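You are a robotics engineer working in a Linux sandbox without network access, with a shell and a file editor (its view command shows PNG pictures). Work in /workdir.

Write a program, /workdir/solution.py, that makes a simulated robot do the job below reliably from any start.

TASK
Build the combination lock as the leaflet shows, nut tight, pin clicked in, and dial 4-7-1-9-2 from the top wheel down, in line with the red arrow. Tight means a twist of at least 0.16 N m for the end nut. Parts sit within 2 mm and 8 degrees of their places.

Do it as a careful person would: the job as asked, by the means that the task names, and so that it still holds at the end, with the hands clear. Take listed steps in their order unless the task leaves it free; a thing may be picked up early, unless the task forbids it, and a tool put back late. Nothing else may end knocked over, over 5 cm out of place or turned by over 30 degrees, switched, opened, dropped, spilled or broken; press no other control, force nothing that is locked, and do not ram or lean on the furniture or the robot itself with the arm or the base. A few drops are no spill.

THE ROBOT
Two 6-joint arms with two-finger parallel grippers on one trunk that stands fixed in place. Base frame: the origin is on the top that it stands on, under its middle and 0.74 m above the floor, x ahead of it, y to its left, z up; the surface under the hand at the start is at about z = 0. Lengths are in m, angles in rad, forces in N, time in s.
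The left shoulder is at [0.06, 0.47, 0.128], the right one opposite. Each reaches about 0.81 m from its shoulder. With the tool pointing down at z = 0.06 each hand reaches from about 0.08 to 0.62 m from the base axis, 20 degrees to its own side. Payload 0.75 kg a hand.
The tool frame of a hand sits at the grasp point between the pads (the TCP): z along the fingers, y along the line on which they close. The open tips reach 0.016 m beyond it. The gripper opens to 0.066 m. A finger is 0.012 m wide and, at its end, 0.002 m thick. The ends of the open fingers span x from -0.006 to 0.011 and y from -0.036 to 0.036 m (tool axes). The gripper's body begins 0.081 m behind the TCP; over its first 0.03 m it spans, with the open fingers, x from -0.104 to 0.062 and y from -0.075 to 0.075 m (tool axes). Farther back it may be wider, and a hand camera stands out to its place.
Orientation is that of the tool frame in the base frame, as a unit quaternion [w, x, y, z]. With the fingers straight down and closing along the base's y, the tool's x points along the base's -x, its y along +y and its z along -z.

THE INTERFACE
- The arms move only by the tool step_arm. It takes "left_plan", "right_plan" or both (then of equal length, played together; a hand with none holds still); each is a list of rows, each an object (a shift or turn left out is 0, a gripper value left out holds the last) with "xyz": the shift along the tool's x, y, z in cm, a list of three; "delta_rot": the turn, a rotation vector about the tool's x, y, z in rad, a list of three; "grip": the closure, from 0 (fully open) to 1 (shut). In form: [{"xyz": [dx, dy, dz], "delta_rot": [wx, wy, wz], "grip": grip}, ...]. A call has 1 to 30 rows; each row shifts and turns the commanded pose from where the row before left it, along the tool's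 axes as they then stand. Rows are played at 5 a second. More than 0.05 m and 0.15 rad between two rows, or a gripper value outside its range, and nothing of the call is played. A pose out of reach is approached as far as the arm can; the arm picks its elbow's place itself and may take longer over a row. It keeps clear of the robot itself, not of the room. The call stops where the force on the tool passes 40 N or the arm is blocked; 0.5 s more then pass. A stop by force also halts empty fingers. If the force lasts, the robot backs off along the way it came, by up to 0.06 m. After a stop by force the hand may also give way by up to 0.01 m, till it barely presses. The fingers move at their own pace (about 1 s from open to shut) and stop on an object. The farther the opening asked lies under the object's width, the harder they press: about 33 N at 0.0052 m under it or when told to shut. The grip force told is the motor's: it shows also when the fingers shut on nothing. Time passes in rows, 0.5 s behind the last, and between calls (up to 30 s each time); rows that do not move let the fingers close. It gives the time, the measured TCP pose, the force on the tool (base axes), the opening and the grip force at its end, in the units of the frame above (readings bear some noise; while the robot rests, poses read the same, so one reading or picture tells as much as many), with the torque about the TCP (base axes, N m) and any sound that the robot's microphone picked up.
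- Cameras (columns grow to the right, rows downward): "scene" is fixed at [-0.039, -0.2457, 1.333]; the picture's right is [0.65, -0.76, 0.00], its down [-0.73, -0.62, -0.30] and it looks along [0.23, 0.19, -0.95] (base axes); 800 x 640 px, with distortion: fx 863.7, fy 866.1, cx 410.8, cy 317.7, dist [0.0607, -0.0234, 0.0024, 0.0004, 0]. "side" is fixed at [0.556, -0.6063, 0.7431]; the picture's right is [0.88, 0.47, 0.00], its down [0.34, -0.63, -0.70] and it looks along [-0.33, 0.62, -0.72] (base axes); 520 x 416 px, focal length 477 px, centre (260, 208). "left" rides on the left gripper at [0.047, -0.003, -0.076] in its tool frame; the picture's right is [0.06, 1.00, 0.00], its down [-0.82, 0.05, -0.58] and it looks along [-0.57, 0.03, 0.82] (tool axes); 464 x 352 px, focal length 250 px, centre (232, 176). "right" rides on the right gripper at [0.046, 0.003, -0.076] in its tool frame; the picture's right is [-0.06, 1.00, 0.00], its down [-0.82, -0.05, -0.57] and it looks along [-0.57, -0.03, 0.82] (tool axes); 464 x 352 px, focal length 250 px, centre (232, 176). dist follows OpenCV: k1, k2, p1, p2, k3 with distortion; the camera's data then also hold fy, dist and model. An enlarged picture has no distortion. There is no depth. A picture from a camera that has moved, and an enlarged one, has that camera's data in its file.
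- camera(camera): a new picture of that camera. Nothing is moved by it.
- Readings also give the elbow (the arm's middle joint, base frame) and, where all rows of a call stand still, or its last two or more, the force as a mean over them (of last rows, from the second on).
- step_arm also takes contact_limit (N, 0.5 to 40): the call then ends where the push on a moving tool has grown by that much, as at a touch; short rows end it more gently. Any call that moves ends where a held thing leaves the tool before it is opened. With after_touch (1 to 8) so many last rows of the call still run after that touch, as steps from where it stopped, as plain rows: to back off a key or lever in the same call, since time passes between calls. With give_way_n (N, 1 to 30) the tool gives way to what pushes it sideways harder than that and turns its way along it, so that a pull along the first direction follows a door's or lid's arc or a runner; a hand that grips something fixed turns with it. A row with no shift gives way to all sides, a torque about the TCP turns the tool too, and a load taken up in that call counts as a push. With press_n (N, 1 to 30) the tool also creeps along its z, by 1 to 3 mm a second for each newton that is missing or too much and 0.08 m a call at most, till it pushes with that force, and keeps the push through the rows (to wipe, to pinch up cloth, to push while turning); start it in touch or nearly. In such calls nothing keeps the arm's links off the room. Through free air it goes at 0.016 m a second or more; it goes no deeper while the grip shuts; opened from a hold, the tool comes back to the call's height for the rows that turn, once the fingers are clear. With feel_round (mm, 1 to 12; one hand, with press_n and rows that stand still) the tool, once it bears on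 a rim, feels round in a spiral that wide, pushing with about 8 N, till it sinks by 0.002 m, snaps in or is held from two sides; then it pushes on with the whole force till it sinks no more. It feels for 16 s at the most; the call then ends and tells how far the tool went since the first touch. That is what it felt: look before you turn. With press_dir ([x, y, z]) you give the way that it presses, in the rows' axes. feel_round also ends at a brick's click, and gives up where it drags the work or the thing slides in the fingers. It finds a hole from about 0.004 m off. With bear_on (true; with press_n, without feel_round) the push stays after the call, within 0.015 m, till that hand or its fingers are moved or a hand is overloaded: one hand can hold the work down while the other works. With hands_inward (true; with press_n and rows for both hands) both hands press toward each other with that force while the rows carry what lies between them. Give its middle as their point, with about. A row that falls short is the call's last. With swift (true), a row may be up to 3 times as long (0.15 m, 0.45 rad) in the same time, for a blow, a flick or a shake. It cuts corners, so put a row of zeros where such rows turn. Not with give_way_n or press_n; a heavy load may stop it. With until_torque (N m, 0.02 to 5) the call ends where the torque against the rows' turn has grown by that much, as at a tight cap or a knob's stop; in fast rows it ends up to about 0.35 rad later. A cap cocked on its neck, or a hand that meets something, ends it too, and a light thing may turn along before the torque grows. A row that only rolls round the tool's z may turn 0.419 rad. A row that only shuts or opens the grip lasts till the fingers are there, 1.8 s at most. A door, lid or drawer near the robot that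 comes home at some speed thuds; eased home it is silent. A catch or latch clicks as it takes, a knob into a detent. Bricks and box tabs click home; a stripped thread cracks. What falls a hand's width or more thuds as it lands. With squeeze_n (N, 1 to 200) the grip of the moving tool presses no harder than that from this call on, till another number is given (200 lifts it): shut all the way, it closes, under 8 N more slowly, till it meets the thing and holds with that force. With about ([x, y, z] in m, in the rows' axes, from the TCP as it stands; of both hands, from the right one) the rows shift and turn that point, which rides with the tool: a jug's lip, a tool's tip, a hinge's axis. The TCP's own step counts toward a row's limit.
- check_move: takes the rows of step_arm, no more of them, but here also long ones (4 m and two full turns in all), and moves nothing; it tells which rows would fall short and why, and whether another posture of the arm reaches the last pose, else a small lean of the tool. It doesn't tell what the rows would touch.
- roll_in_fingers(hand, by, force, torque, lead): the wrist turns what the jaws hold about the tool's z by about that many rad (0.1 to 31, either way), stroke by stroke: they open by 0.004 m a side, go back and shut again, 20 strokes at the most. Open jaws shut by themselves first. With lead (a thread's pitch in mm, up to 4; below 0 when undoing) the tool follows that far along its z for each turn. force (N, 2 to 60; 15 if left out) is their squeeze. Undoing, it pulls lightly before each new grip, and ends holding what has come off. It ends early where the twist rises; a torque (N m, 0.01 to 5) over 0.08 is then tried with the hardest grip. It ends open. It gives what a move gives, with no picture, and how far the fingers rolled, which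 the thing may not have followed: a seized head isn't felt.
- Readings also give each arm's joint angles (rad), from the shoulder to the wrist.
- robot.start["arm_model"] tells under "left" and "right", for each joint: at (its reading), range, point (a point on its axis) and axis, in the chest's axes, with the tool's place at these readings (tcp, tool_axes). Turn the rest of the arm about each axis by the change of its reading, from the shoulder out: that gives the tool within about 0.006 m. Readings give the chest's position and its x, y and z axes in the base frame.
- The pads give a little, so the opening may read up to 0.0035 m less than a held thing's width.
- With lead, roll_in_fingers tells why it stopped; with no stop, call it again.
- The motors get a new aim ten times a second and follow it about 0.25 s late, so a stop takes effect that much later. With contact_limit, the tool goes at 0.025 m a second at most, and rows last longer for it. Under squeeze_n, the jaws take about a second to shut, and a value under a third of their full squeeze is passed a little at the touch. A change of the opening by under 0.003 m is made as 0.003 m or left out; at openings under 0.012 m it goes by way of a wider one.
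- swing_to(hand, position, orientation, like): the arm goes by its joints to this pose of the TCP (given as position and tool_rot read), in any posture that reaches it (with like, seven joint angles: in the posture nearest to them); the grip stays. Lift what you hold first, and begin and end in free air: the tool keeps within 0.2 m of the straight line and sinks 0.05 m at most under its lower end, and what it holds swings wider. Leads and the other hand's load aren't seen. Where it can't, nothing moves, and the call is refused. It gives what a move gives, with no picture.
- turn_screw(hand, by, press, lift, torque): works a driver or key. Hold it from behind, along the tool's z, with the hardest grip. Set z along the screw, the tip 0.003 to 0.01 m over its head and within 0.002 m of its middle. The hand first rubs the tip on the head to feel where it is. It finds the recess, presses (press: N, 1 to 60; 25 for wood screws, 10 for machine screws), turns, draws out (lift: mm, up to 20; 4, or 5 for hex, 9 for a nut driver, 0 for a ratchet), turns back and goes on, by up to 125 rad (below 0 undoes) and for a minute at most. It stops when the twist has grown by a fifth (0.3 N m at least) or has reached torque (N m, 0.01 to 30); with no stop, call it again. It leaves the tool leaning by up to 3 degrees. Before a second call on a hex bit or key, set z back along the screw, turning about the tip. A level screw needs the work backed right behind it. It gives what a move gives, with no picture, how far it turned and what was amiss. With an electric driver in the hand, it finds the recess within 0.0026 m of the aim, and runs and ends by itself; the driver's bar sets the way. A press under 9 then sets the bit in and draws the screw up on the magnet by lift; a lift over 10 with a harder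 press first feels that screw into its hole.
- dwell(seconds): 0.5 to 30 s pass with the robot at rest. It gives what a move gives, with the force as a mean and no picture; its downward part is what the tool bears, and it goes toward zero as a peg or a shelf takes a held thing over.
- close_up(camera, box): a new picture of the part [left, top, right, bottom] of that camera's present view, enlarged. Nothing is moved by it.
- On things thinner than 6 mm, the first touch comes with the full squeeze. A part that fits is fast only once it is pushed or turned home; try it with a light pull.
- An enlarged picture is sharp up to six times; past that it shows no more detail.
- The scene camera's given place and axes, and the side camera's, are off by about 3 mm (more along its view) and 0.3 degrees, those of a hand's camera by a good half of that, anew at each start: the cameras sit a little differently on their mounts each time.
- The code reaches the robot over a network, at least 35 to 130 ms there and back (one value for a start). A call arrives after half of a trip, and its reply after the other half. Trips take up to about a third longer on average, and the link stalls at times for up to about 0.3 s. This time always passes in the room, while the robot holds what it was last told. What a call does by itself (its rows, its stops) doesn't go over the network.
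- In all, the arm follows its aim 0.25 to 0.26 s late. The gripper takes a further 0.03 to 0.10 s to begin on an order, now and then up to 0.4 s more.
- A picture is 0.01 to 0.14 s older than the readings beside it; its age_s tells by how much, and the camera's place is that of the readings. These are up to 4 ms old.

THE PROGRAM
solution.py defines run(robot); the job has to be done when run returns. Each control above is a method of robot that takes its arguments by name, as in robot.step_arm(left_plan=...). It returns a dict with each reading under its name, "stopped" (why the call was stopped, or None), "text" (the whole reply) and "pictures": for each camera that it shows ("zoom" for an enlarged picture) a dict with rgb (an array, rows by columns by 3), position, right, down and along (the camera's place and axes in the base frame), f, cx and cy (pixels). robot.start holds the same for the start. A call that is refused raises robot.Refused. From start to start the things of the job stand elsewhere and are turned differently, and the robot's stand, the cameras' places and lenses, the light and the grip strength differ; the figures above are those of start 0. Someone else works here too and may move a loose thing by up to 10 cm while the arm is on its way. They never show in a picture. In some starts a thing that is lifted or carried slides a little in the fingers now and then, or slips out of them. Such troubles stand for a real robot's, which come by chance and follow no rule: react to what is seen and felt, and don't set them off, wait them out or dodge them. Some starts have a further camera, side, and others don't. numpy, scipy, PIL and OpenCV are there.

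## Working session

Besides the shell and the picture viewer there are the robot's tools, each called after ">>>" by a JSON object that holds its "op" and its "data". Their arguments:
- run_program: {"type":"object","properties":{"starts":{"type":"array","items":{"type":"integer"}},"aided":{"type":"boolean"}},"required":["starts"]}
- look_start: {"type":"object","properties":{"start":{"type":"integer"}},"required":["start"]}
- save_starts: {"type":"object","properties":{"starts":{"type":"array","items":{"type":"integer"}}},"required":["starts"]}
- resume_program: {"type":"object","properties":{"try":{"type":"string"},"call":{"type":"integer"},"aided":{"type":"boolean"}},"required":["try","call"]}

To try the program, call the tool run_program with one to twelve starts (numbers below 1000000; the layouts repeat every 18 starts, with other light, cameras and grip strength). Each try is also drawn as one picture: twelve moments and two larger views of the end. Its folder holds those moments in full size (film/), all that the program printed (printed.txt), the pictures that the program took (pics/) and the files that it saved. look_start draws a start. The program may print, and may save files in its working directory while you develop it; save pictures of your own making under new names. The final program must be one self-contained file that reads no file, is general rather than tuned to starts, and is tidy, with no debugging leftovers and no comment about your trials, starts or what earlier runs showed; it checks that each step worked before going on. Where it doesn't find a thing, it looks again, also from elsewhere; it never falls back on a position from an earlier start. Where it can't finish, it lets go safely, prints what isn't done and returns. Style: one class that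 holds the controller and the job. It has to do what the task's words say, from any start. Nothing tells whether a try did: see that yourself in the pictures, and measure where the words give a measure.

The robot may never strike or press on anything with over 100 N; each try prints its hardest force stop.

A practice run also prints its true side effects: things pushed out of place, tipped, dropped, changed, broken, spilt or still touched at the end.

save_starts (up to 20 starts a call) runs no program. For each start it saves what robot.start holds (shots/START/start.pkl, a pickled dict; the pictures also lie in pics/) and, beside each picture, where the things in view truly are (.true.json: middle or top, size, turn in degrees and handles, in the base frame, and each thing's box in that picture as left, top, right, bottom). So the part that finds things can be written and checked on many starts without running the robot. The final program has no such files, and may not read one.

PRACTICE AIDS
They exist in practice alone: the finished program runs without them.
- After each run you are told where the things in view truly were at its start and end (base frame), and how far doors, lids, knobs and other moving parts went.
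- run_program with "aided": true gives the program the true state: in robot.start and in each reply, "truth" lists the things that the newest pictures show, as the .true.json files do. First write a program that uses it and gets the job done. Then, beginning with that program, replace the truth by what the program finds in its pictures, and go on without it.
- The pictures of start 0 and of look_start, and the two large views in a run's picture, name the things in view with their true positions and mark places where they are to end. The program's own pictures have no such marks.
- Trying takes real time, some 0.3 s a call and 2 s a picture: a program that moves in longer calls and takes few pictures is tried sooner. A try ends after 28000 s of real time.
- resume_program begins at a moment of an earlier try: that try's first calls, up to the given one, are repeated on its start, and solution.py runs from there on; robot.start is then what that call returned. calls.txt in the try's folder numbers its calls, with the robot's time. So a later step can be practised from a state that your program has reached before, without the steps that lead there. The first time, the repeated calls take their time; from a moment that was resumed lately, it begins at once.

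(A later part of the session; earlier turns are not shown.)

```bash
cd /workdir && sed -n 1,420p src/40_class.py
```

```text
# ---------------------------------------------------------------- the controller and the job

TRAVEL_HEIGHT = 0.19
TRUNK = ([(x, y, z, 30) for x in (-20, 20) for y in (-20, 20) for z in (0, 26)]
         + [(28 - 0.316 * z, 0, z, 20) for z in range(40, 600, 20)])
DEAD_BAND = np.array([5, 12, 5, 2.5, 1.3, 7]) * 1e-3
LEAST_STEP = np.array([5, 12, 5, 0, 0, 8]) * 1e-3
AWKWARD, RELAY_LEANS = 1.6, (-0.35, -0.55, -0.75, -0.17, 0.0)
PECKS = [(0, 0, 0), (0, 0, 0), (0.9, 0, 0.03), (-0.9, 0, -0.03), (0, 1.2, 0.05), (0, -1.2, -0.05), (0, 0, 0),
         (1.6, 0.8, -0.02), (-1.6, -0.8, 0.02), (0, 0, 0.08), (0, 0, -0.08)]
LOOSE_FIT = np.array([0.01, 0.01, 0.01, 0.08, 0.08, 0.2])
VIEW_NOISE = np.array([0.2 * MM] * 3 + [0.003] * 3)
WIDE, ENTRY_TIPS, NUT_TIPS = 50.0, 128.0, (106.3, 110.8)
TIGHT, TIGHT_AIM, ROLL_LAG = 0.16, 0.25, 0.012
DIAL_AIM, DIAL_LIMIT = np.radians(3.2), np.radians(5.5)


class LockBuilder:
    def __init__(self, robot):
        self.robot = robot
        self.arms = [self.make_arm(name) for name in ("left", "right")]
        self.lock = self.leaflet = self.stand = None
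        self.loose, self.count, self.first_views = [], 0, {}

    def make_arm(self, name):
        start = self.robot.start
        arm = Record(name=name, chain=make_chain(start["arm_model"][name], start["chest position"]),
                     errors=np.zeros(len(ERROR_SPREAD)), sag=np.zeros(6), sightings=[], held=None, tried=[],
                     lock=None, knows_lock=False, parked=None, heard="", lens=make_view(start["pictures"][name]))
        self.note(arm, start)
        arm.aim, arm.mount = arm.read, invert(arm.read) @ arm.lens.frame
        return arm

    # ------------------------------------------------------------ moving an arm

    def note(self, arm, reply):
        w, x, y, z = reply[arm.name + "_tool_rot"]
        arm.read = pose(reply[arm.name + "_position"], Rotation.from_quat([x, y, z, w]).as_matrix())
        arm.joints = np.array(reply[arm.name + "_joint angles"])[arm.chain.used]
        arm.elbow = np.array(reply[arm.name + "_elbow"])
        arm.gap = reply[arm.name + "_finger_gap"] / MM
        arm.force = np.array(reply[arm.name + "_contact_force"])
        arm.torque = -np.dot(reply[arm.name + "_wrist_torque"], arm.read[:3, 2])
        arm.heard += str(reply.get("heard") or "")

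    def tool(self, arm, read=None):
        """Where the tool, or a frame that rides with it, truly is."""
        correction = forward(arm.chain, arm.joints, arm.errors)[0] @ invert(forward(arm.chain, arm.joints)[0])
        return correction @ (arm.read if read is None else read)

    def play(self, arm, frames, opening=None, **options):
        """Commands the tool through frames; tells whether it went without a stop."""
        arm.parked = None
        for first in range(0, len(frames), 30):
            rows = plan_rows(arm.aim, frames[first:first + 30])
            if opening is not None:
                rows[0]["grip"] = float(np.clip(1 - opening / FULL_OPENING, 0, 1))
            reply = self.robot.step_arm(**{arm.name + "_plan": rows}, **options)
            self.note(arm, reply)
            arm.aim = frames[first + len(rows) - 1]
            if reply["stopped"] or any("out of reach" in key for key in reply):
                arm.aim, arm.sag = arm.read, np.zeros(6)
                return False
        return True

    def grip(self, arm, opening):
        self.play(arm, [arm.aim], opening)

    def holds(self, arm):
        if arm.held is None:
            return False
        part = PARTS[arm.held.kind]
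        return part.width - 4.5 < arm.gap < (2 * part.radius if arm.held.stray else part.width) + 4.5

    def roll(self, arm, angle, step=0.4, **options):
        """Rolls the tool about its own axis, clockwise as seen from behind; tells whether it went without a stop."""
        count, sag = int(abs(angle) / step) + 1, arm.sag
        free = self.play(arm, [arm.aim @ upright([0, 0, 0], angle * (k + 1) / count) for k in range(count)], **options)
        arm.sag = sag
        return free

    def drive(self, arm, path, opening=None, **options):
        """Leads the joints along path; their aims run ahead by what weight and friction take."""
        start, way, aims = arm.joints, np.zeros(6), []
        for before, joints in zip([start] + path, path):
            way = np.where(abs(joints - before) > 2e-4, np.sign(joints - before), way)
            aims.append(joints + arm.sag + way * DEAD_BAND)
        if not self.play(arm, [forward(arm.chain, aim)[0] for aim in aims], opening, **options):
            return False
        lead = aims[-1] - arm.joints
        moved = (abs(arm.joints - start) > 0.0015) & (way != 0)
        sag = np.where(moved, lead - way * DEAD_BAND, np.clip(arm.sag, lead - DEAD_BAND, lead + DEAD_BAND))
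        arm.sag = np.clip(arm.sag + (0.5 if len(path) < 6 else 0.8) * (sag - arm.sag), -0.06, 0.06)
        return True

    def steer(self, arm, goal, pace=0.015, **options):
        """One straight move to goal; stiff joints that would barely move rest, and the wrist makes up for them."""
        here, residue = self.tool(arm), invert(forward(arm.chain, arm.joints)[0]) @ arm.read
        path = [arm.joints]
        for frame in straight(here, offset(goal, here), pace):
            path.append(inverse(arm.chain, frame @ invert(residue), path[-1], arm.errors))
            if path[-1] is None:
                return False
        change = path[-1] - arm.joints
        tool, jacobian = forward(arm.chain, path[-1], arm.errors)
        climbing = abs(goal[2, 3] - here[2, 3]) > 1.5 * MM
        resting = (abs(change) < LEAST_STEP) & ~(climbing & (abs(jacobian[2] * change) > 0.9 * MM))
        point = (FINGERTIPS if arm.held is None else arm.held.frame)[:3, 3]
        jacobian[:3] += np.cross(jacobian[3:].T, tool[:3, :3] @ point).T
        jacobian *= np.array([1, 1, 0.3, 0.02, 0.02, 0.05])[:, None]
        instead = -change * resting
        instead[~resting] = np.linalg.lstsq(jacobian[:, ~resting], -jacobian @ instead, rcond=None)[0]
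        return self.drive(arm, [joints + instead * k / (len(path) - 1) for k, joints in enumerate(path)][1:], **options)

    def settle(self, arm, goal, within=0.6 * MM, tries=6):
        """Brings the tool sideways onto goal, at the height that it has."""
        for _ in range(tries):
            miss = self.miss(arm, goal)
            if np.linalg.norm(miss[:2]) < within and abs(miss[3:]).max() < 0.025:
                return True
            self.steer(arm, lift(goal, -miss[2]))
        return False

    def miss(self, arm, goal):
        """What lies between the tool and goal, at the held part or else at the fingertips."""
        point = pose((FINGERTIPS if arm.held is None else arm.held.frame)[:3, 3])
        return offset(goal @ point, self.tool(arm) @ point)

    def lower(self, arm, goal, stride=0.012, patience=4.5 * MM):
        """Goes down to goal until it is there or lags by more than patience; gives the height left."""
        height, lag, sag = -self.miss(arm, goal)[2], 0.0, arm.sag
        while height > 1.6 * MM and lag < patience and (arm.held is None or self.holds(arm)):
            step = min(stride, height)
            if not self.steer(arm, lift(goal, height - step), pace=stride / 2):
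                break
            before, height = height, -self.miss(arm, goal)[2]
            if before - height > 0.5 * step:
                lag, sag = 0.0, arm.sag
            else:
                lag += step - (before - height)
        arm.sag = sag
        return -self.miss(arm, goal)[2]

    def rise(self, arm, height):
        """Goes straight up by at least height, as far as the arm reaches."""
        start = self.tool(arm)
        for _ in range(3 if height else 0):
            extra = height + 3 * MM
            while extra > 4 * MM and stretch(arm.chain, lift(start, extra)) > 0.985:
                extra -= 3 * MM
            self.steer(arm, lift(start, extra), pace=0.012)
            if self.tool(arm)[2, 3] > start[2, 3] + min(height, extra - 3 * MM) - 2 * MM:
                break

    # ------------------------------------------------------------ keeping clear

    def lock_top(self):
        """How high (mm) the lock stands, or may stand while the pin is not known to be elsewhere."""
        about = self.loose + [arm.held for arm in self.arms if arm.held is not None]
        if self.count == len(STACK):
            return SEATS[-1] + PARTS["pin"].height
        return SPINDLE_TOP + 50 * (STACK[self.count] == "pin" and all(part.kind != "pin" for part in about))

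    def obstacles(self, arm, but=None):
        """What a hand must keep clear of, as balls; whatever is behind the leaflet is a huge one."""
        top, wide = self.lock_top(), SEATS[min(self.count, 11)] + (8 if self.count > 11 else 0)
        groups = [(np.eye(4), TRUNK)]
        if arm.lock is not None:
            groups.append((arm.lock, [(0, 0, z, 18 if z < wide else 9) for z in np.arange(top - 7, 20, -6)]
                           + [(x, y, 10, 13) for x in (-12, 12) for y in (-12, 12)]
                           + [(x, y, 4, 9) for x in (-27, -9, 9, 27) for y in (-45, -27, -9, 9, 27, 45)]))
        if self.leaflet is not None:
            groups.append((self.leaflet, [(193 * s, y, 265 * s, 8) for s in np.linspace(0, 1, 17)
                                          for y in np.linspace(-210, 210, 22)]))
            groups.append((upright(carry(self.leaflet, [0.185, 0, 0]), yaw_of(self.lock)), [(5e4, 0, 0, 5e4)]))
        if self.stand is not None:
            groups.append((self.stand, [(x, y, 18, 17) for x in (-17, 0, 17) for y in (-17, 0, 17)]))
        for part in self.loose:
            if part is not but:
                ring = [(12 * np.cos(a), 12 * np.sin(a), 4, 6) for a in np.arange(8) * np.pi / 4]
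                groups.append((part.frame, [(0, 0, z, 10) for z in (45, 55, 67)] if part.kind == "pin" else ring))
        return np.vstack([np.c_[carry(frame, MM * np.array(balls)[:, :3]), MM * np.array(balls)[:, 3]]
                          for frame, balls in groups])

    def outline_boxes(self, arm):
        middles, halves = hand_boxes(arm.gap)
        if arm.held is None:
            return middles, halves
        part = PARTS[arm.held.kind]
        return (np.vstack([middles, carry(arm.held.frame, [0, 0, part.height / 2 * MM])]),
                np.vstack([halves, MM * np.array([part.radius, part.radius, part.height / 2])]))

    def raised(self, arm, tool, radius, aside):
        """The joints for a high, upright pose toward tool, but turned outward by aside and within radius."""
        direction = bearing(arm.chain, tool[:3, 3]) + aside * np.sign(arm.chain.shoulder[1])
        radius = min(np.linalg.norm(tool[:2, 3] - arm.chain.shoulder[:2]), radius)
        spot = np.r_[arm.chain.shoulder[:2] + radius * np.array([np.cos(direction), np.sin(direction)]), TRAVEL_HEIGHT]
        for share in (1.0, 0.8):
            yaw = direction + share * wrap(np.arctan2(-tool[0, 1], tool[1, 1]) - direction)
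            joints = posture(arm.chain, tool_pose(spot, yaw, 0), arm.errors)
            if joints is not None:
                return joints
        return None

    def route(self, arm, stations):
        """Joint readings, one for each row, through stations."""
        path = [arm.joints]
        for station in stations:
            start = path[-1]
            sweep = np.linalg.norm(forward(arm.chain, (start + station) / 2)[1][:3] @ (station - start))
            turning = np.linalg.norm(forward(arm.chain, (start + station) / 2)[1][3:] @ (station - start))
            count = int(np.ceil(max(sweep / 0.03, turning / 0.1, abs(station - start).max() / 0.13, 1)))
            path += [start + (station - start) * (k + 1) / count for k in range(count)]
        return path[1:]

    def allowed(self, arm, frames):
        every = -(-len(frames) // 28)
        rows = plan_rows(arm.aim, frames[-2::-every][::-1] + frames[-1:])
        return "every row is in reach" in self.robot.check_move(**{arm.name + "_plan": rows})["text"]

    def ways(self, arm, goal):
        """Paths to goal: those with ample room, the shortest first, and then the tight ones."""
        end, here = posture(arm.chain, goal, arm.errors), self.tool(arm)
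        if end is None:
            return
        boxes, balls = self.outline_boxes(arm), self.obstacles(arm)
        wanted = min(0.02, clearance(here, boxes, balls) - 2 * MM, clearance(goal, boxes, balls) - 2 * MM)
        floor = min(here[2, 3], goal[2, 3]) - 5 * MM
        over = [posture(arm.chain, lift(frame, 0.04), arm.errors) if stretch(arm.chain, lift(frame, 0.04)) < 0.975
                else None for frame in (here, goal)]
        detours = ([over[0], self.raised(arm, here, radius, aside), self.raised(arm, goal, radius, aside), over[1]]
                   for aside in (0, 0.1, 0.2) for radius in (0.48, 0.38, 0.28, 0.53))
        tight = []
        for way in itertools.chain([[], over], detours):
            path = self.route(arm, [station for station in way if station is not None] + [end])
            tools = [forward(arm.chain, joints, arm.errors)[0] for joints in path]
            room = min(clearance(tool, boxes, balls) for tool in tools)
            lack = max(wanted - room, floor - min(tool[2, 3] for tool in tools))
            if lack <= 0:
                yield path
            elif room > min(wanted, 0):
                tight.append((lack, path))
        yield from (path for _, path in sorted(tight, key=lambda option: option[0]))

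    def travel(self, arm, goal, opening=None, descent=0.0):
        """Goes to goal by a clear way, if it may descend from there; tells whether it did.

        Where a way is cut short, it goes back along it and tries the next."""
        start, holding = arm.joints, self.holds(arm)
        for path in itertools.islice(self.ways(arm, goal), 6):
            frames = [forward(arm.chain, joints + arm.sag)[0] for joints in path]
            if self.allowed(arm, frames + [lift(frames[-1], -descent)] * (descent > 0)):
                if self.drive(arm, [(arm.joints + path[0]) / 2] + path + path[-1:], opening):
                    return True
                reached = np.argmin(np.linalg.norm(path - arm.joints, axis=1))
                if self.holds(arm) != holding or not self.drive(arm, path[:reached][::-1] + [start]):
                    break
        return False

    def park(self, arm, swing=0.45):
        """Folds the arm back beside its shoulder, turned outward by swing."""
        if arm.parked == swing:
            return
        self.back_out(arm)
        directions = [swing * np.sign(arm.chain.shoulder[1])]
        if self.leaflet is None:
            directions.insert(0, bearing(arm.chain, arm.read[:3, 3]))
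        for direction in directions:
            spot = arm.chain.shoulder[:2] + 0.2 * np.array([np.cos(direction), np.sin(direction)])
            if not self.travel(arm, tool_pose(np.r_[spot, 0.23], direction, 0)):
                raise RuntimeError("the %s arm finds no free way back" % arm.name)
        arm.parked = swing

    def make_room(self, arm):
        for other in self.arms:
            if other is not arm and other.parked is None:
                self.park(other)

    # ------------------------------------------------------------ hand cameras and what they teach about the arm

    def look(self, arm, target, extent):
        """A hand's picture of what lies within extent of target; the fingers are masked."""
        arm.lens.frame = self.tool(arm, arm.read @ arm.mount) @ nudge(np.eye(4), arm.errors[12:])
        depth = carry(invert(arm.lens.frame), target)[2]
        half = arm.lens.size / 2 * np.clip(extent / depth * arm.lens.focal[1] / (arm.lens.size[1] / 2), 0.25, 1)
        middle = np.clip(project(arm.lens, target), half, arm.lens.size - half)
        box = np.r_[middle - half, middle + half].round().tolist()
        view = make_view(self.robot.close_up(camera=arm.name, box=box)["pictures"]["zoom"])
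        arm.read = view.frame @ invert(arm.mount)
        view.joints, view.mount = arm.joints, invert(forward(arm.chain, arm.joints)[0]) @ view.frame
        self.place_view(arm, view)
        for side in (1, -1):
            hide(view, carry(view.tool, finger_corners(arm.gap, side)))
        return view

    def place_view(self, arm, view):
        camera = forward(arm.chain, view.joints, arm.errors)[0] @ view.mount
        view.frame, view.tool = camera @ nudge(np.eye(4), arm.errors[12:]), camera @ invert(arm.mount)

    def learn(self, arm, view, fit, truth, spread):
        """Takes in that the thing of fit is at truth ("lock", "tool" or a pose) and refits the arm's errors."""
        local = invert(view.frame) @ fit.frame
        noise = fit.covariance + np.diag(VIEW_NOISE ** 2 + np.square(spread))
        arm.sightings.append(Record(joints=view.joints, mount=view.mount, local=local, truth=truth,
                                    weight=np.linalg.inv(noise)))
        prior = np.r_[ERROR_SPREAD, 0.002, 0.002, 0.03] ** -2
        for sweep in range(3):
            drift = np.zeros(3) if arm.lock is None else offset(arm.lock, self.lock)[[0, 1, 5]]
            information, pull = np.diag(prior), -prior * np.r_[arm.errors, drift]
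            for sighting in arm.sightings:
                miss, rows = self.explain(arm, sighting)
                fresh = sweep == 0 and sighting is arm.sightings[-1] and len(arm.sightings) < 8
                trust = 1 if fresh else 1 / (1 + miss @ sighting.weight @ miss / 30)
                information += trust * rows.T @ sighting.weight @ rows
                pull += trust * rows.T @ sighting.weight @ miss
            step = np.linalg.solve(information, pull)
            arm.errors = arm.errors + step[:-3]
            if arm.lock is not None:
                arm.lock = nudge(arm.lock, np.r_[step[-3:-1], 0, 0, 0, step[-1]])
        self.place_view(arm, view)
        return view.frame @ local

    def explain(self, arm, sighting):
        """How far a sighting is from the truth, and how that changes with the errors and the lock's place."""
        tool, jacobian = forward(arm.chain, sighting.joints, arm.errors)
        camera = tool @ sighting.mount @ nudge(np.eye(4), arm.errors[12:])
        seen, axes = camera @ sighting.local, camera[:3, :3]
        rows = np.zeros((6, len(arm.errors) + 3))
        rows[:3, 12:15], rows[3:, 15:18] = axes, axes
        rows[:3, 15:18] = np.cross(axes.T, seen[:3, 3] - camera[:3, 3]).T
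        if isinstance(sighting.truth, str) and sighting.truth == "tool":
            return offset(tool @ sighting.mount @ invert(arm.mount), seen), rows
        rows[:, :6] = jacobian
        rows[:3, :6] += np.cross(jacobian[3:].T, seen[:3, 3] - tool[:3, 3]).T
        rows[:, 6:9] = rows[:, [1, 2, 4]] * jacobian[2, [1, 2, 4]]
        rows[:3, 9:12] = np.eye(3)
        if isinstance(sighting.truth, str):
            rows[[0, 1, 5], [18, 19, 20]] = -1
            return offset(arm.lock, seen), rows
        return offset(sighting.truth, seen), rows

    def sight_fingers(self, arm):
        view = self.look(arm, carry(self.tool(arm), [0, 0, 0]), 0.06)
        view.free[:] = 1
        shape = fingers_shape(arm.gap)
        start, _ = search_shape(view, shape, [view.tool], 0.005, 1)
        fit = fit_shape([view], shape, start, [0.003] * 3 + [0.004] * 3, view.tool)
        if fit.support > 0.5:
            self.learn(arm, view, fit, "tool", [0.3 * MM] * 3 + [0.01] * 3)

    def hide_held(self, arm, view):
        if arm.held is not None:
            part = PARTS[arm.held.kind]
            for radius, z0, z1 in ((9, 48, 75), (3.5, 0, 48)) if arm.held.kind == "pin" else ((part.radius, 0, part.height),):
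                rims = np.vstack([circle(radius, z0, 16), circle(radius, z1, 16)])
                hide(view, carry(view.tool @ arm.held.frame, rims[:, :3]))

    def sight_lock(self, arm, view, reach=0.0, more=0):
        """Finds the lock in a hand's view; gives its pose as that view shows it, or None."""
        shape, start = lock_shape(self.count + more), arm.lock
        if reach:
            guesses = [nudge(start, np.r_[0, 0, z, 0, 0, yaw]) for z in np.linspace(-reach, reach, 7) / 2
                       for yaw in np.linspace(-3 * reach, 3 * reach, 7)]
            start, _ = search_shape(view, shape, guesses, reach, 3)
        fit = fit_shape([view], shape, start, LOOSE_FIT, widths=(10, 8, 6, 5, 4, 3, 2, 2) if reach else (6, 4, 3, 2, 2))
        if fit.support < 0.55 or fit.count < 30:
            return None
        seen = self.learn(arm, view, fit, "lock", np.zeros(6))
        return fit_shape([view], shape, seen, [0.6 * MM] * 3 + [0.004] * 3, arm.lock, (3, 2, 2)).frame

    def visit_lock(self, arm, yaw, lean, back, height):
        """Brings the hand over the lock, leaning it farther where the arm is too short."""
        self.back_out(arm)
        facing = bearing(arm.chain, arm.lock[:3, 3])
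        for more in (0, 0.15, 0.3, 0.45, 0.6):
            heading = facing + yaw * np.sign(facing) * (1 - more)
            spot = arm.lock[:3, 3] + [-back * np.cos(heading), -back * np.sin(heading), height]
            goal = tool_pose(spot, heading, lean - more)
            if stretch(arm.chain, goal) < 0.97:
                return self.travel(arm, goal)
        return False

    def learn_lock(self, arm):
        """Looks at the lock from several sides, which tells the arm's errors."""
        seen, extra = 0, (self.lock_top() - SPINDLE_TOP) * MM
        for yaw, lean, back, height in ((0, -0.25, 0.03, 0.17), (-0.9, -0.1, 0.015, 0.145), (0.6, -0.2, 0.015, 0.145),
                                        (0, -0.7, 0.04, 0.13), (-0.4, 0, 0.0, 0.135), (0.3, -0.4, 0.05, 0.15)):
            if seen < 5 and self.visit_lock(arm, yaw, lean, back, height + extra):
                view = self.look(arm, carry(arm.lock, [0, 0, 0.05]), 0.09 if seen else 0.13)
                seen += self.sight_lock(arm, view, 0.012 if seen else 0.04) is not None
        arm.knows_lock = seen > 1

    def take_over(self, arm):
        """Clears the way for arm to work at the lock; tells whether it knows its way there."""
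        self.make_room(arm)
        if not arm.knows_lock:
            self.learn_lock(arm)
        return arm.knows_lock

    def stretch_at_lock(self, arm):
        return stretch(arm.chain, self.straddle_pose(arm, ENTRY_TIPS))

    def arm_for_lock(self):
        arm = min(self.arms, key=self.stretch_at_lock)
        if not (self.take_over(arm) or self.take_over(arm)):
            raise RuntimeError("the %s hand's camera does not find the lock" % arm.name)
        return arm

    def sight_mounted(self, arm):
        """The height (mm) of the next part on the spindle, or None; unless it is at its seat, seen from three sides."""
        height = None
        for stance in (None, (-0.4, -0.3, 0.03), (0.4, -0.45, 0.04)):
            if self.visit_lock(arm, *stance, (self.lock_top() + 25) * MM) if stance else self.on_axis(arm, FINGERTIPS, 200):
                view = self.look(arm, carry(arm.lock, [0, 0, 0.09 if self.count > 10 else 0.06]), 0.065)
                lock = self.sight_lock(arm, view, more=1)
                height = find_mounted(view, arm.lock if lock is None else lock, self.count) or height
            if self.seated(height):
                break
```

```bash
cd /workdir && sed -n 420,800p src/40_class.py
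```

```text
                break
        return height

    def seated(self, height):
        return height is not None and abs(height - SEATS[self.count]) < SEATED

    def sight_part(self, arm, part):
        """Finds a loose part from above it and notes its pose; tells whether it was there."""
        kind, reach = PARTS[part.kind], 0.035 if len(arm.sightings) < 3 else 0.02
        if part.stray:
            return self.sight_stray(arm, part, reach)
        view = self.look(arm, carry(part.frame, [0, 0, 0.8 * kind.height * MM]), reach + 0.025)
        yaws = np.arange(12) * np.pi / 12 if part.kind == "hub" else [0]
        guesses = [nudge(part.frame, np.r_[0, 0, z, 0, 0, yaw]) for yaw in yaws for z in np.linspace(-reach, reach, 5) / 2.5]
        start, _ = search_shape(view, kind.shape, guesses, reach)
        fit = fit_shape([view], kind.shape, start, LOOSE_FIT)
        if fit.support < (0.45 if part.kind == "pin" else 0.55) or fit.frame[2, 2] < 0.96:
            return part.kind != "pin" and self.sight_stray(arm, part, reach)
        level = part.frame[2, 3]
        truth = upright(np.r_[part.frame[:2, 3], level], yaw_of(fit.frame))
        place = 0.003 if part.surveyed else 0.1
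        seen = self.learn(arm, view, fit, truth, [place, place, 0.2 * MM, 0.004, 0.004, 1])
        flat = upright(np.r_[seen[:2, 3], level], yaw_of(seen))
        part.frame = fit_shape([view], kind.shape, seen, [0.01, 0.01, 0.5 * MM, 0.005, 0.005, 0.2], flat, (3, 2, 2)).frame
        if part.kind == "wheel":
            view = self.look(arm, part.frame[:3, 3], 0.02)
            part.frame = turned_to_digits(view, side_up(view, part.frame, 0.08), not part.surveyed)
        part.surveyed, part.stray = False, part.frame[2, 2] < 0
        if not part.stray:
            part.frame = upright(np.r_[part.frame[:2, 3], level], yaw_of(part.frame))
        return True

    def sight_stray(self, arm, part, reach):
        """Finds a part that does not stand upright and notes its pose; tells whether it was there."""
        spot = waist(part.kind, part.frame)
        view = self.look(arm, spot, reach + (0.04 if part.kind == "pin" else 0.025))
        frame = best_fit(fit_stray(view, part.kind, spot, reach), 0.45 if part.kind == "pin" else 0.55)
        if frame is not None:
            part.frame, part.surveyed, part.stray = frame, False, True
            if part.kind == "wheel":
                part.frame = turned_to_digits(view, side_up(view, frame, 0), False)
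        return frame is not None

    def sight_held(self, arm):
        """Measures how the part sits in the fingers; tells whether it is there."""
        if not self.holds(arm):
            return False
        kind = PARTS[arm.held.kind]
        middle = carry(self.tool(arm) @ arm.held.frame, [0, 0, kind.height / 2 * MM])
        view = self.look(arm, middle, 0.035 if arm.held.kind != "pin" else 0.05)
        axes = np.kron(np.eye(2), view.tool[:3, :3])
        spread = axes @ np.diag(np.square([0.003, 0.7 * MM, 0.003, 0.015, 0.08, 0.1])) @ axes.T
        known, shape = view.tool @ arm.held.frame, kind.shape
        place = carry(invert(arm.lock), known[:3, 3]) / MM
        on_spindle = np.hypot(*place[:2]) < 8 and place[2] < SPINDLE_TOP - 9
        if on_spindle:
            shape = threaded(shape, place[2])
        fit = fit_shape([view], shape, known, spread)
        if fit.support < (0.45 if on_spindle else 0.7):
            guesses = [nudge(known, axes @ np.r_[0, 0, z, 0, tilt, 0]) for z in (-0.004, 0, 0.004) for tilt in (-0.3, 0, 0.3)]
            start, _ = search_shape(view, shape, guesses, 0.012)
            other = fit_shape([view], shape, start, 4 * spread)
            fit = other if other.support > fit.support + 0.05 else fit
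        if fit.support < (0.4 if on_spindle else 0.45):
            return False
        arm.held.frame = invert(view.tool) @ (turned_to_digits(view, fit.frame, True) if arm.held.kind == "wheel"
                                              else fit.frame)
        return True

    # ------------------------------------------------------------ picking and placing

    def grasp_pose(self, part, yaw, lean):
        corner = 5 * abs(np.sin(lean))
        if part.stray:
            middle = waist(part.kind, part.frame)
            depth = middle[2] - max(underside(part.kind, part.frame), 0) - (1.2 + corner) * MM
            return tool_pose(middle, yaw, lean) @ pose([0, 0, min(depth / np.cos(lean), 5 * MM)])
        tips = (PARTS[part.kind].tips + corner) * MM
        return tool_pose(carry(part.frame, [0, 0, tips]), yaw, lean, 0.5 if part.kind == "nut" else PAD_X)

    def strain(self, arm, tool, above=0.04):
        """How awkward a pose is for the arm; infinite where it is out of reach."""
        need = max(stretch(arm.chain, tool), stretch(arm.chain, lift(tool, above)))
        twist = abs(wrap(np.arctan2(-tool[0, 1], tool[1, 1]) - bearing(arm.chain, tool[:3, 3])))
        if need > 0.975 or need < 0.3 or twist > 2.8:
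            return np.inf
        return 30 * max(need - 0.93, 0) + 0.08 * twist ** 2

    def reaches(self, arm, tool, bent):
        """Whether the arm has a posture for a pose, with the wrist well bent if that is asked."""
        joints = posture(arm.chain, tool, arm.errors)
        return joints is not None and (joints[4] > 0.4 or not bent)

    def mounting_turn(self, arm, hold, keyed=True):
        """The best turn of a part held so about the lock's axis, and how awkward mounting it then is."""
        turns = np.arange(24) * np.pi / 12
        if keyed and STACK[self.count] in KEYED:
            turns = [0, np.pi] if STACK[self.count] == "hub" else [MOUNTED[self.count // 2]]
        options = []
        for angle in turns:
            tool = arm.lock @ upright([0, 0, (SPINDLE_TOP + 4) * MM], angle) @ invert(hold)
            aside = wrap(np.arctan2(-tool[0, 1], tool[1, 1]) - 0.8 * bearing(arm.chain, arm.lock[:3, 3]))
            options.append((self.strain(arm, tool, 0.012) + 0.5 * aside ** 2, angle))
        return min(options)[::-1]

    def lean_cost(self, part, hold, lean, to_mount):
        """What speaks against a lean. A stray part is taken across its axis, so that leaning the other way rights it."""
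        if not part.stray:
            return 2 * abs(lean) if to_mount else 4 * abs(lean + 0.4)
        release, tilt = righting(hold, part.kind == "pin" and not to_mount)
        if abs(hold[1, 2]) > 0.1 or to_mount and (part.kind != "pin" or abs(tilt) > 0.1):
            return np.inf
        return 8 * tilt ** 2 + lean ** 2 + release ** 2

    def plan_grasp(self, arm, part, to_mount):
        """The best way for arm to take part: its cost and the tool's pose, or None."""
        boxes, balls, options = hand_boxes(opening_for(part)), self.obstacles(arm, but=part), []
        keyed = part.kind == "hub" or part.kind == "wheel" and not part.surveyed
        heights = (0.008 * part.stray, 0.02, 0.04)
        for lean in STRAY_LEANS if part.stray else PARTS[part.kind].leans if to_mount else RELAY_LEANS:
            mounting = None
            for yaw in np.arange(36) * np.pi / 18:
                tool = self.grasp_pose(part, yaw, lean)
                cost = (self.strain(arm, tool, 0.06 if part.kind == "pin" else 0.04)
                        + self.lean_cost(part, invert(tool) @ part.frame, lean, to_mount))
                if not np.isfinite(cost):
                    continue
                if to_mount and (mounting is None or keyed):
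                    mounting = self.mounting_turn(arm, invert(tool) @ part.frame, keyed)[1]
                cost += mounting if to_mount else 0
                cost += sum(penalty for other, penalty in arm.tried
                            if np.linalg.norm(offset(tool, other) * [20, 20, 20, 3, 3, 3]) < 1)
                if np.isfinite(cost):
                    room = min(clearance(lift(tool, height), boxes, balls) for height in heights)
                    if room > 2 * MM:
                        options.append((cost + 150 * max(0.012 - room, 0), tool))
        for cost, tool in sorted(options, key=lambda option: option[0]):
            if self.reaches(arm, tool, part.stray):
                return Record(cost=cost, tool=tool, arm=arm, part=part)
        return None

    def best_grasp(self, kind, to_mount):
        """The cheapest grasp of a part of that kind, if possible of one that a hand has seen.

        The nut is left to an arm that reaches the lock with ease."""
        enough = max(0.88, min(map(self.stretch_at_lock, self.arms))) if kind == "nut" and to_mount else np.inf
        parts = [part for part in self.loose if part.kind == kind]
        plans = [self.plan_grasp(arm, part, to_mount) for arm in self.arms if self.stretch_at_lock(arm) <= enough
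                 for part in [part for part in parts if not part.surveyed] or parts]
        return min((plan for plan in plans if plan is not None), key=lambda plan: plan.cost, default=None)

    def hover(self, arm, part, to_mount):
        """Brings the open hand over a part for the best grasp that the robot allows; gives that plan, or None."""
        for _ in range(30):
            plan, height = self.plan_grasp(arm, part, to_mount), 0.06 if len(arm.sightings) < 3 else 0.035
            if plan is None:
                break
            while stretch(arm.chain, lift(plan.tool, height)) > 0.975:
                height -= 0.004
            if self.travel(arm, lift(plan.tool, height), opening_for(part) + 8, height + 0.012):
                return plan
            arm.tried.append((plan.tool, np.inf))
        return None

    def pick(self, arm, part, to_mount):
        """Takes a loose part and lifts it; tells whether the hand holds it."""
        for _ in range(3):
            plan, planned, practised = self.hover(arm, part, to_mount), part.frame, len(arm.sightings) > 2
            if plan is None or not self.sight_part(arm, part):
                return False
            shift, twist = waist(part.kind, part.frame) - waist(part.kind, planned), offset(part.frame, planned)[5]
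            turned = (to_mount and part.kind in KEYED and abs(wrap(twist, KEYED[part.kind])) > 0.3
                      or part.frame[:3, 2] @ planned[:3, 2] < 0.99)
            if practised and np.linalg.norm(shift) < 0.012 and not turned:
                break
        goal = nudge(plan.tool, np.r_[shift, 0, 0, 0])
        arm.tried.append((goal, 1.0))
        self.steer(arm, lift(goal, 0.016), opening=opening_for(part))
        self.settle(arm, goal, 1.2 * MM)
        if self.lower(arm, lift(goal, -0.6 * MM), 0.009, 0.011) > 0.004:
            self.rise(arm, 0.03)
            return False
        if not self.take(arm, part):
            self.let_go(arm, 0.035)
            return False
        self.loose = [other for other in self.loose if other is not part]
        self.rise(arm, 0.045 if part.kind == "pin" else 0.035)
        return self.holds(arm) if part.stray and not to_mount else self.sight_held(arm)

    def take(self, arm, part):
        """Shuts the fingers on a part; tells whether they hold it."""
        self.grip(arm, 0)
        arm.held = Record(kind=part.kind, stray=part.stray, frame=invert(self.tool(arm)) @ part.frame, origin=part.frame)
        arm.held.frame[1, 3] -= waist(part.kind, arm.held.frame)[1]
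        return self.holds(arm)

    def let_go(self, arm, rise):
        self.grip(arm, opening_for(arm.held))
        arm.held = None
        self.rise(arm, rise)

    def free_spot(self, arm):
        """Where arm can lay down what it holds so that it is best mounted from there: the part's pose, or None."""
        balls, boxes, options = self.obstacles(arm), hand_boxes(opening_for(arm.held)), []
        low, kind, stray = balls[balls[:, 2] < 0.1], arm.held.kind, arm.held.stray
        nearer = min(self.arms, key=self.stretch_at_lock)
        for spot in (np.array([x, y, 0]) for x in np.arange(0.08, 0.5, 0.02) for y in np.arange(-0.3, 0.31, 0.02)):
            room = np.min(np.linalg.norm(low[:, :2] - spot[:2], axis=1) - low[:, 3])
            ahead = laid(arm.held, spot, bearing(arm.chain, spot))
            cost = (self.strain(nearer, tool_pose(spot, bearing(nearer.chain, spot), 0), 0.06)
                    + self.strain(arm, ahead @ invert(arm.held.frame)) + 40 * max(0.07 - room, 0))
            if room > 0.033 and np.isfinite(cost):
                options.append((cost + 0.5 * np.linalg.norm(spot - self.lock[:3, 3]), ahead))
        found = []
        for cost, ahead in sorted(options, key=lambda option: option[0])[:25]:
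            for angle in sorted(np.linspace(-2.4, 2.4, 13) if stray else np.linspace(-0.8, 0.8, 5), key=abs):
                frame = nudge(ahead, np.r_[0, 0, 0, 0, 0, angle])
                tool = frame @ invert(arm.held.frame)
                if (np.isfinite(self.strain(arm, tool)) and self.reaches(arm, tool, stray)
                        and min(clearance(lift(tool, height), boxes, balls) for height in (0, 0.02, 0.04)) > 0.012):
                    then = (make_part(kind, frame, stray=True) if kind == "pin"
                            else make_part(kind, upright(frame[:3, 3] * [1, 1, 0], yaw_of(frame)), stray))
                    plan = self.plan_grasp(nearer, then, True)
                    if plan is not None:
                        found.append((cost + plan.cost, frame))
                        break
            if len(found) == 5:
                break
        return min(found, key=lambda option: option[0], default=(0, None))[1]

    def lay_down(self, arm):
        """Lays the held part on a free spot of the table, or else puts it back; tells whether it did."""
        origin, to_stand = arm.held.origin, arm.held.kind == "pin" and not arm.held.stray
        for spot in [origin] if to_stand else [self.free_spot(arm), origin if origin[2, 3] < 0.03 else None]:
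            if (spot is not None and self.holds(arm)
                    and self.travel(arm, lift(spot, 0.04 if to_stand else 0.03) @ invert(arm.held.frame)) and self.holds(arm)):
                break
        else:
            return False
        if not arm.held.stray:
            self.sight_held(arm)
        goal = spot @ invert(arm.held.frame)
        self.lower(arm, goal if arm.held.stray else lift(goal, 0.004))
        if not arm.held.stray:
            self.lower(arm, lift(goal, -0.007), 0.005)
            there = self.tool(arm) @ arm.held.frame
            self.loose.append(make_part(arm.held.kind, upright(np.r_[there[:2, 3], spot[2, 3]], yaw_of(there)), False))
        self.let_go(arm, 0.035)
        return True

    def fetch(self, kind):
        """Gets a part into a hand that can mount it, by way of a free spot if need be; gives that arm, or None."""
        plan = self.best_grasp(kind, True)
        if kind == "wheel" and plan is not None and plan.cost <= AWKWARD:  # its digits decide how it is best taken
            if not (self.take_over(plan.arm) and self.hover(plan.arm, plan.part, True)
                    and self.sight_part(plan.arm, plan.part)):
                return None
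            plan = self.best_grasp(kind, True)
        if plan is None or plan.cost > AWKWARD and kind != "pin":
            relay = self.best_grasp(kind, False)
            if relay is not None and (kind != "pin" or relay.part.stray):
                self.make_room(relay.arm)
                if not (self.pick(relay.arm, relay.part, False) and self.lay_down(relay.arm)):
                    return None
                plan = self.best_grasp(kind, True)
        if plan is not None and self.take_over(plan.arm) and self.pick(plan.arm, plan.part, True):
            return plan.arm
        return None

    # ------------------------------------------------------------ the hand round the spindle

    def straddle_pose(self, arm, tips, twist=0.0, back=0.0):
        """The tool on the lock's axis, its fingertips at that height (mm), rolled clockwise by twist."""
        heading = bearing(arm.chain, arm.lock[:3, 3])
        spot = carry(arm.lock, [0, 0, tips * MM]) - back * np.array([np.cos(heading), np.sin(heading), 0])
        return tool_pose(spot, heading - twist, 0, 0)

    def twist(self, arm):
        return yaw_of(invert(self.straddle_pose(arm, 0)) @ self.tool(arm))

    def roll_to(self, arm, twist, step=0.4, **options):
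        change, lead = twist - self.twist(arm), yaw_of(invert(arm.read) @ arm.aim)
        return self.roll(arm, change - lead + np.sign(change) * ROLL_LAG, step, **options)

    def on_axis(self, arm, frame, below):
        """The height (mm) of a frame that rides with the tool, if it is at the spindle and below that; else None."""
        place = carry(invert(arm.lock) @ self.tool(arm), frame[:3, 3]) / MM
        return place[2] if np.hypot(*place[:2]) < 20 and place[2] < below else None

    def straddle(self, arm):
        """Brings the open hand round the spindle from the side."""
        if self.on_axis(arm, FINGERTIPS, ENTRY_TIPS + 5) is None or self.tool(arm)[2, 2] > -0.995:
            self.back_out(arm)
            if not self.travel(arm, self.straddle_pose(arm, ENTRY_TIPS, back=0.05), WIDE):
                raise RuntimeError("the %s arm finds no way to the lock" % arm.name)
            self.steer(arm, self.straddle_pose(arm, ENTRY_TIPS), 0.01)
        if arm.gap < WIDE - 10:
            self.grip(arm, WIDE)

    def back_out(self, arm):
        """Takes the hand, and what it holds, clear of the spindle."""
        if arm.lock is None:
            return
        lowest = self.on_axis(arm, FINGERTIPS if arm.held is None else arm.held.frame, SPINDLE_TOP + 5)
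        if lowest is not None:
            self.rise(arm, (SPINDLE_TOP + 10 - lowest) * MM)
        if arm.held is None and self.on_axis(arm, FINGERTIPS, self.lock_top() + 3) is not None:
            tool = self.tool(arm)
            slot = unit(tool[:3, 0] * [1, 1, 0])
            self.steer(arm, nudge(tool, np.r_[0.05 * slot * np.sign(slot @ (arm.chain.shoulder - tool[:3, 3])), 0, 0, 0]), 0.01)

    def roll_room(self, arm, tips):
        """The least and the greatest twist that the hand round the spindle has room for."""
        boxes, balls, ends = hand_boxes(WIDE), self.obstacles(arm), []
        balls = balls[np.linalg.norm(balls[:, :2] - arm.lock[:2, 3], axis=1) > 0.06]
        for way in (-1, 1):
            twists = [0.3 * way]
            for twist in way * np.arange(0.4, 2.55, 0.1):
                if min(clearance(self.straddle_pose(arm, z, twist), boxes, balls) for z in (tips, ENTRY_TIPS)) < 0.012:
                    break
                twists.append(twist)
            while len(twists) > 3 and not self.allowed(arm, [
                    arm.aim @ upright([0, 0, 0], share * (twists[-1] - self.twist(arm))) for share in np.linspace(0.1, 1, 10)]):
                del twists[-3:]
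            ends.append(twists[-1])
        return ends

    def surround(self, arm, twist, low, high, pad_x=0.0):
        """Centres the open hand on the spindle at that twist, its tips between two heights; tells whether it did."""
        self.settle(arm, self.straddle_pose(arm, high, self.twist(arm)), 2 * MM)
        self.roll_to(arm, twist)
        goal = self.straddle_pose(arm, (low + high) / 2, twist) @ pose([-pad_x * MM, 0, 0])
        if self.miss(arm, goal)[2] < -6 * MM:
            self.settle(arm, goal, 1.5 * MM)
            self.lower(arm, goal)
        for attempt in range(12):
            miss = self.miss(arm, goal)
            level = abs(miss[2]) < (high - low) / 2 * MM
            if level and np.hypot(*miss[:2]) < (0.9 if attempt < 6 else 1.6) * MM and abs(miss[3:]).max() < 0.03:
                return True
            self.steer(arm, lift(goal, -miss[2] * level))
        return False

    def retake(self, arm, height):
        """Takes hold of the next part where it hangs on the spindle."""
        kind = STACK[self.count]
        self.straddle(arm)
        self.surround(arm, 0.0, height + PARTS[kind].tips - 0.5, height + PARTS[kind].tips + 4)
        if not self.take(arm, make_part(kind, arm.lock @ upright([0, 0, height * MM]))):
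            self.let_go(arm, 0.0)

    # ------------------------------------------------------------ building

    def aim_at_lock(self, arm, angle, height):
        """Looks at the held part and the lock; gives the tool's pose for the part at height on the spindle."""
        view = self.look(arm, carry(arm.lock, [0, 0, 0.06]), 0.065)
        if not self.sight_held(arm):
            return None
        self.hide_held(arm, view)
        lock = self.sight_lock(arm, view)
        return (arm.lock if lock is None else lock) @ upright([0, 0, height * MM], angle) @ invert(arm.held.frame)

    def pass_rim(self, arm, angle, rim, depth):
        """Gets the held part past an edge at height rim by depth (mm), feeling for the way with small offsets."""
        for x, y, twist in PECKS:
            goal = self.aim_at_lock(arm, angle + twist * (arm.held.kind == "hub"), rim)
            if goal is None:
                return False
            goal = nudge(goal, np.r_[arm.lock[:3, :3] @ [x * MM, y * MM, 0], 0, 0, 0])
            if self.settle(arm, goal, 1.5 * MM):
                self.lower(arm, lift(goal, 3.5 * MM))
                self.settle(arm, goal, 0.7 * MM, 4)
                if self.lower(arm, lift(goal, -depth * MM), 0.005) < (depth - min(depth / 2, 3.5)) * MM:
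                    return True
            self.rise(arm, 7 * MM)
        return False

    def enter(self, arm, depth):
        """Carries the held part over the spindle and past its top; gives the part's turn about it, or None."""
        self.back_out(arm)
        angle, _ = self.mounting_turn(arm, arm.held.frame)
```

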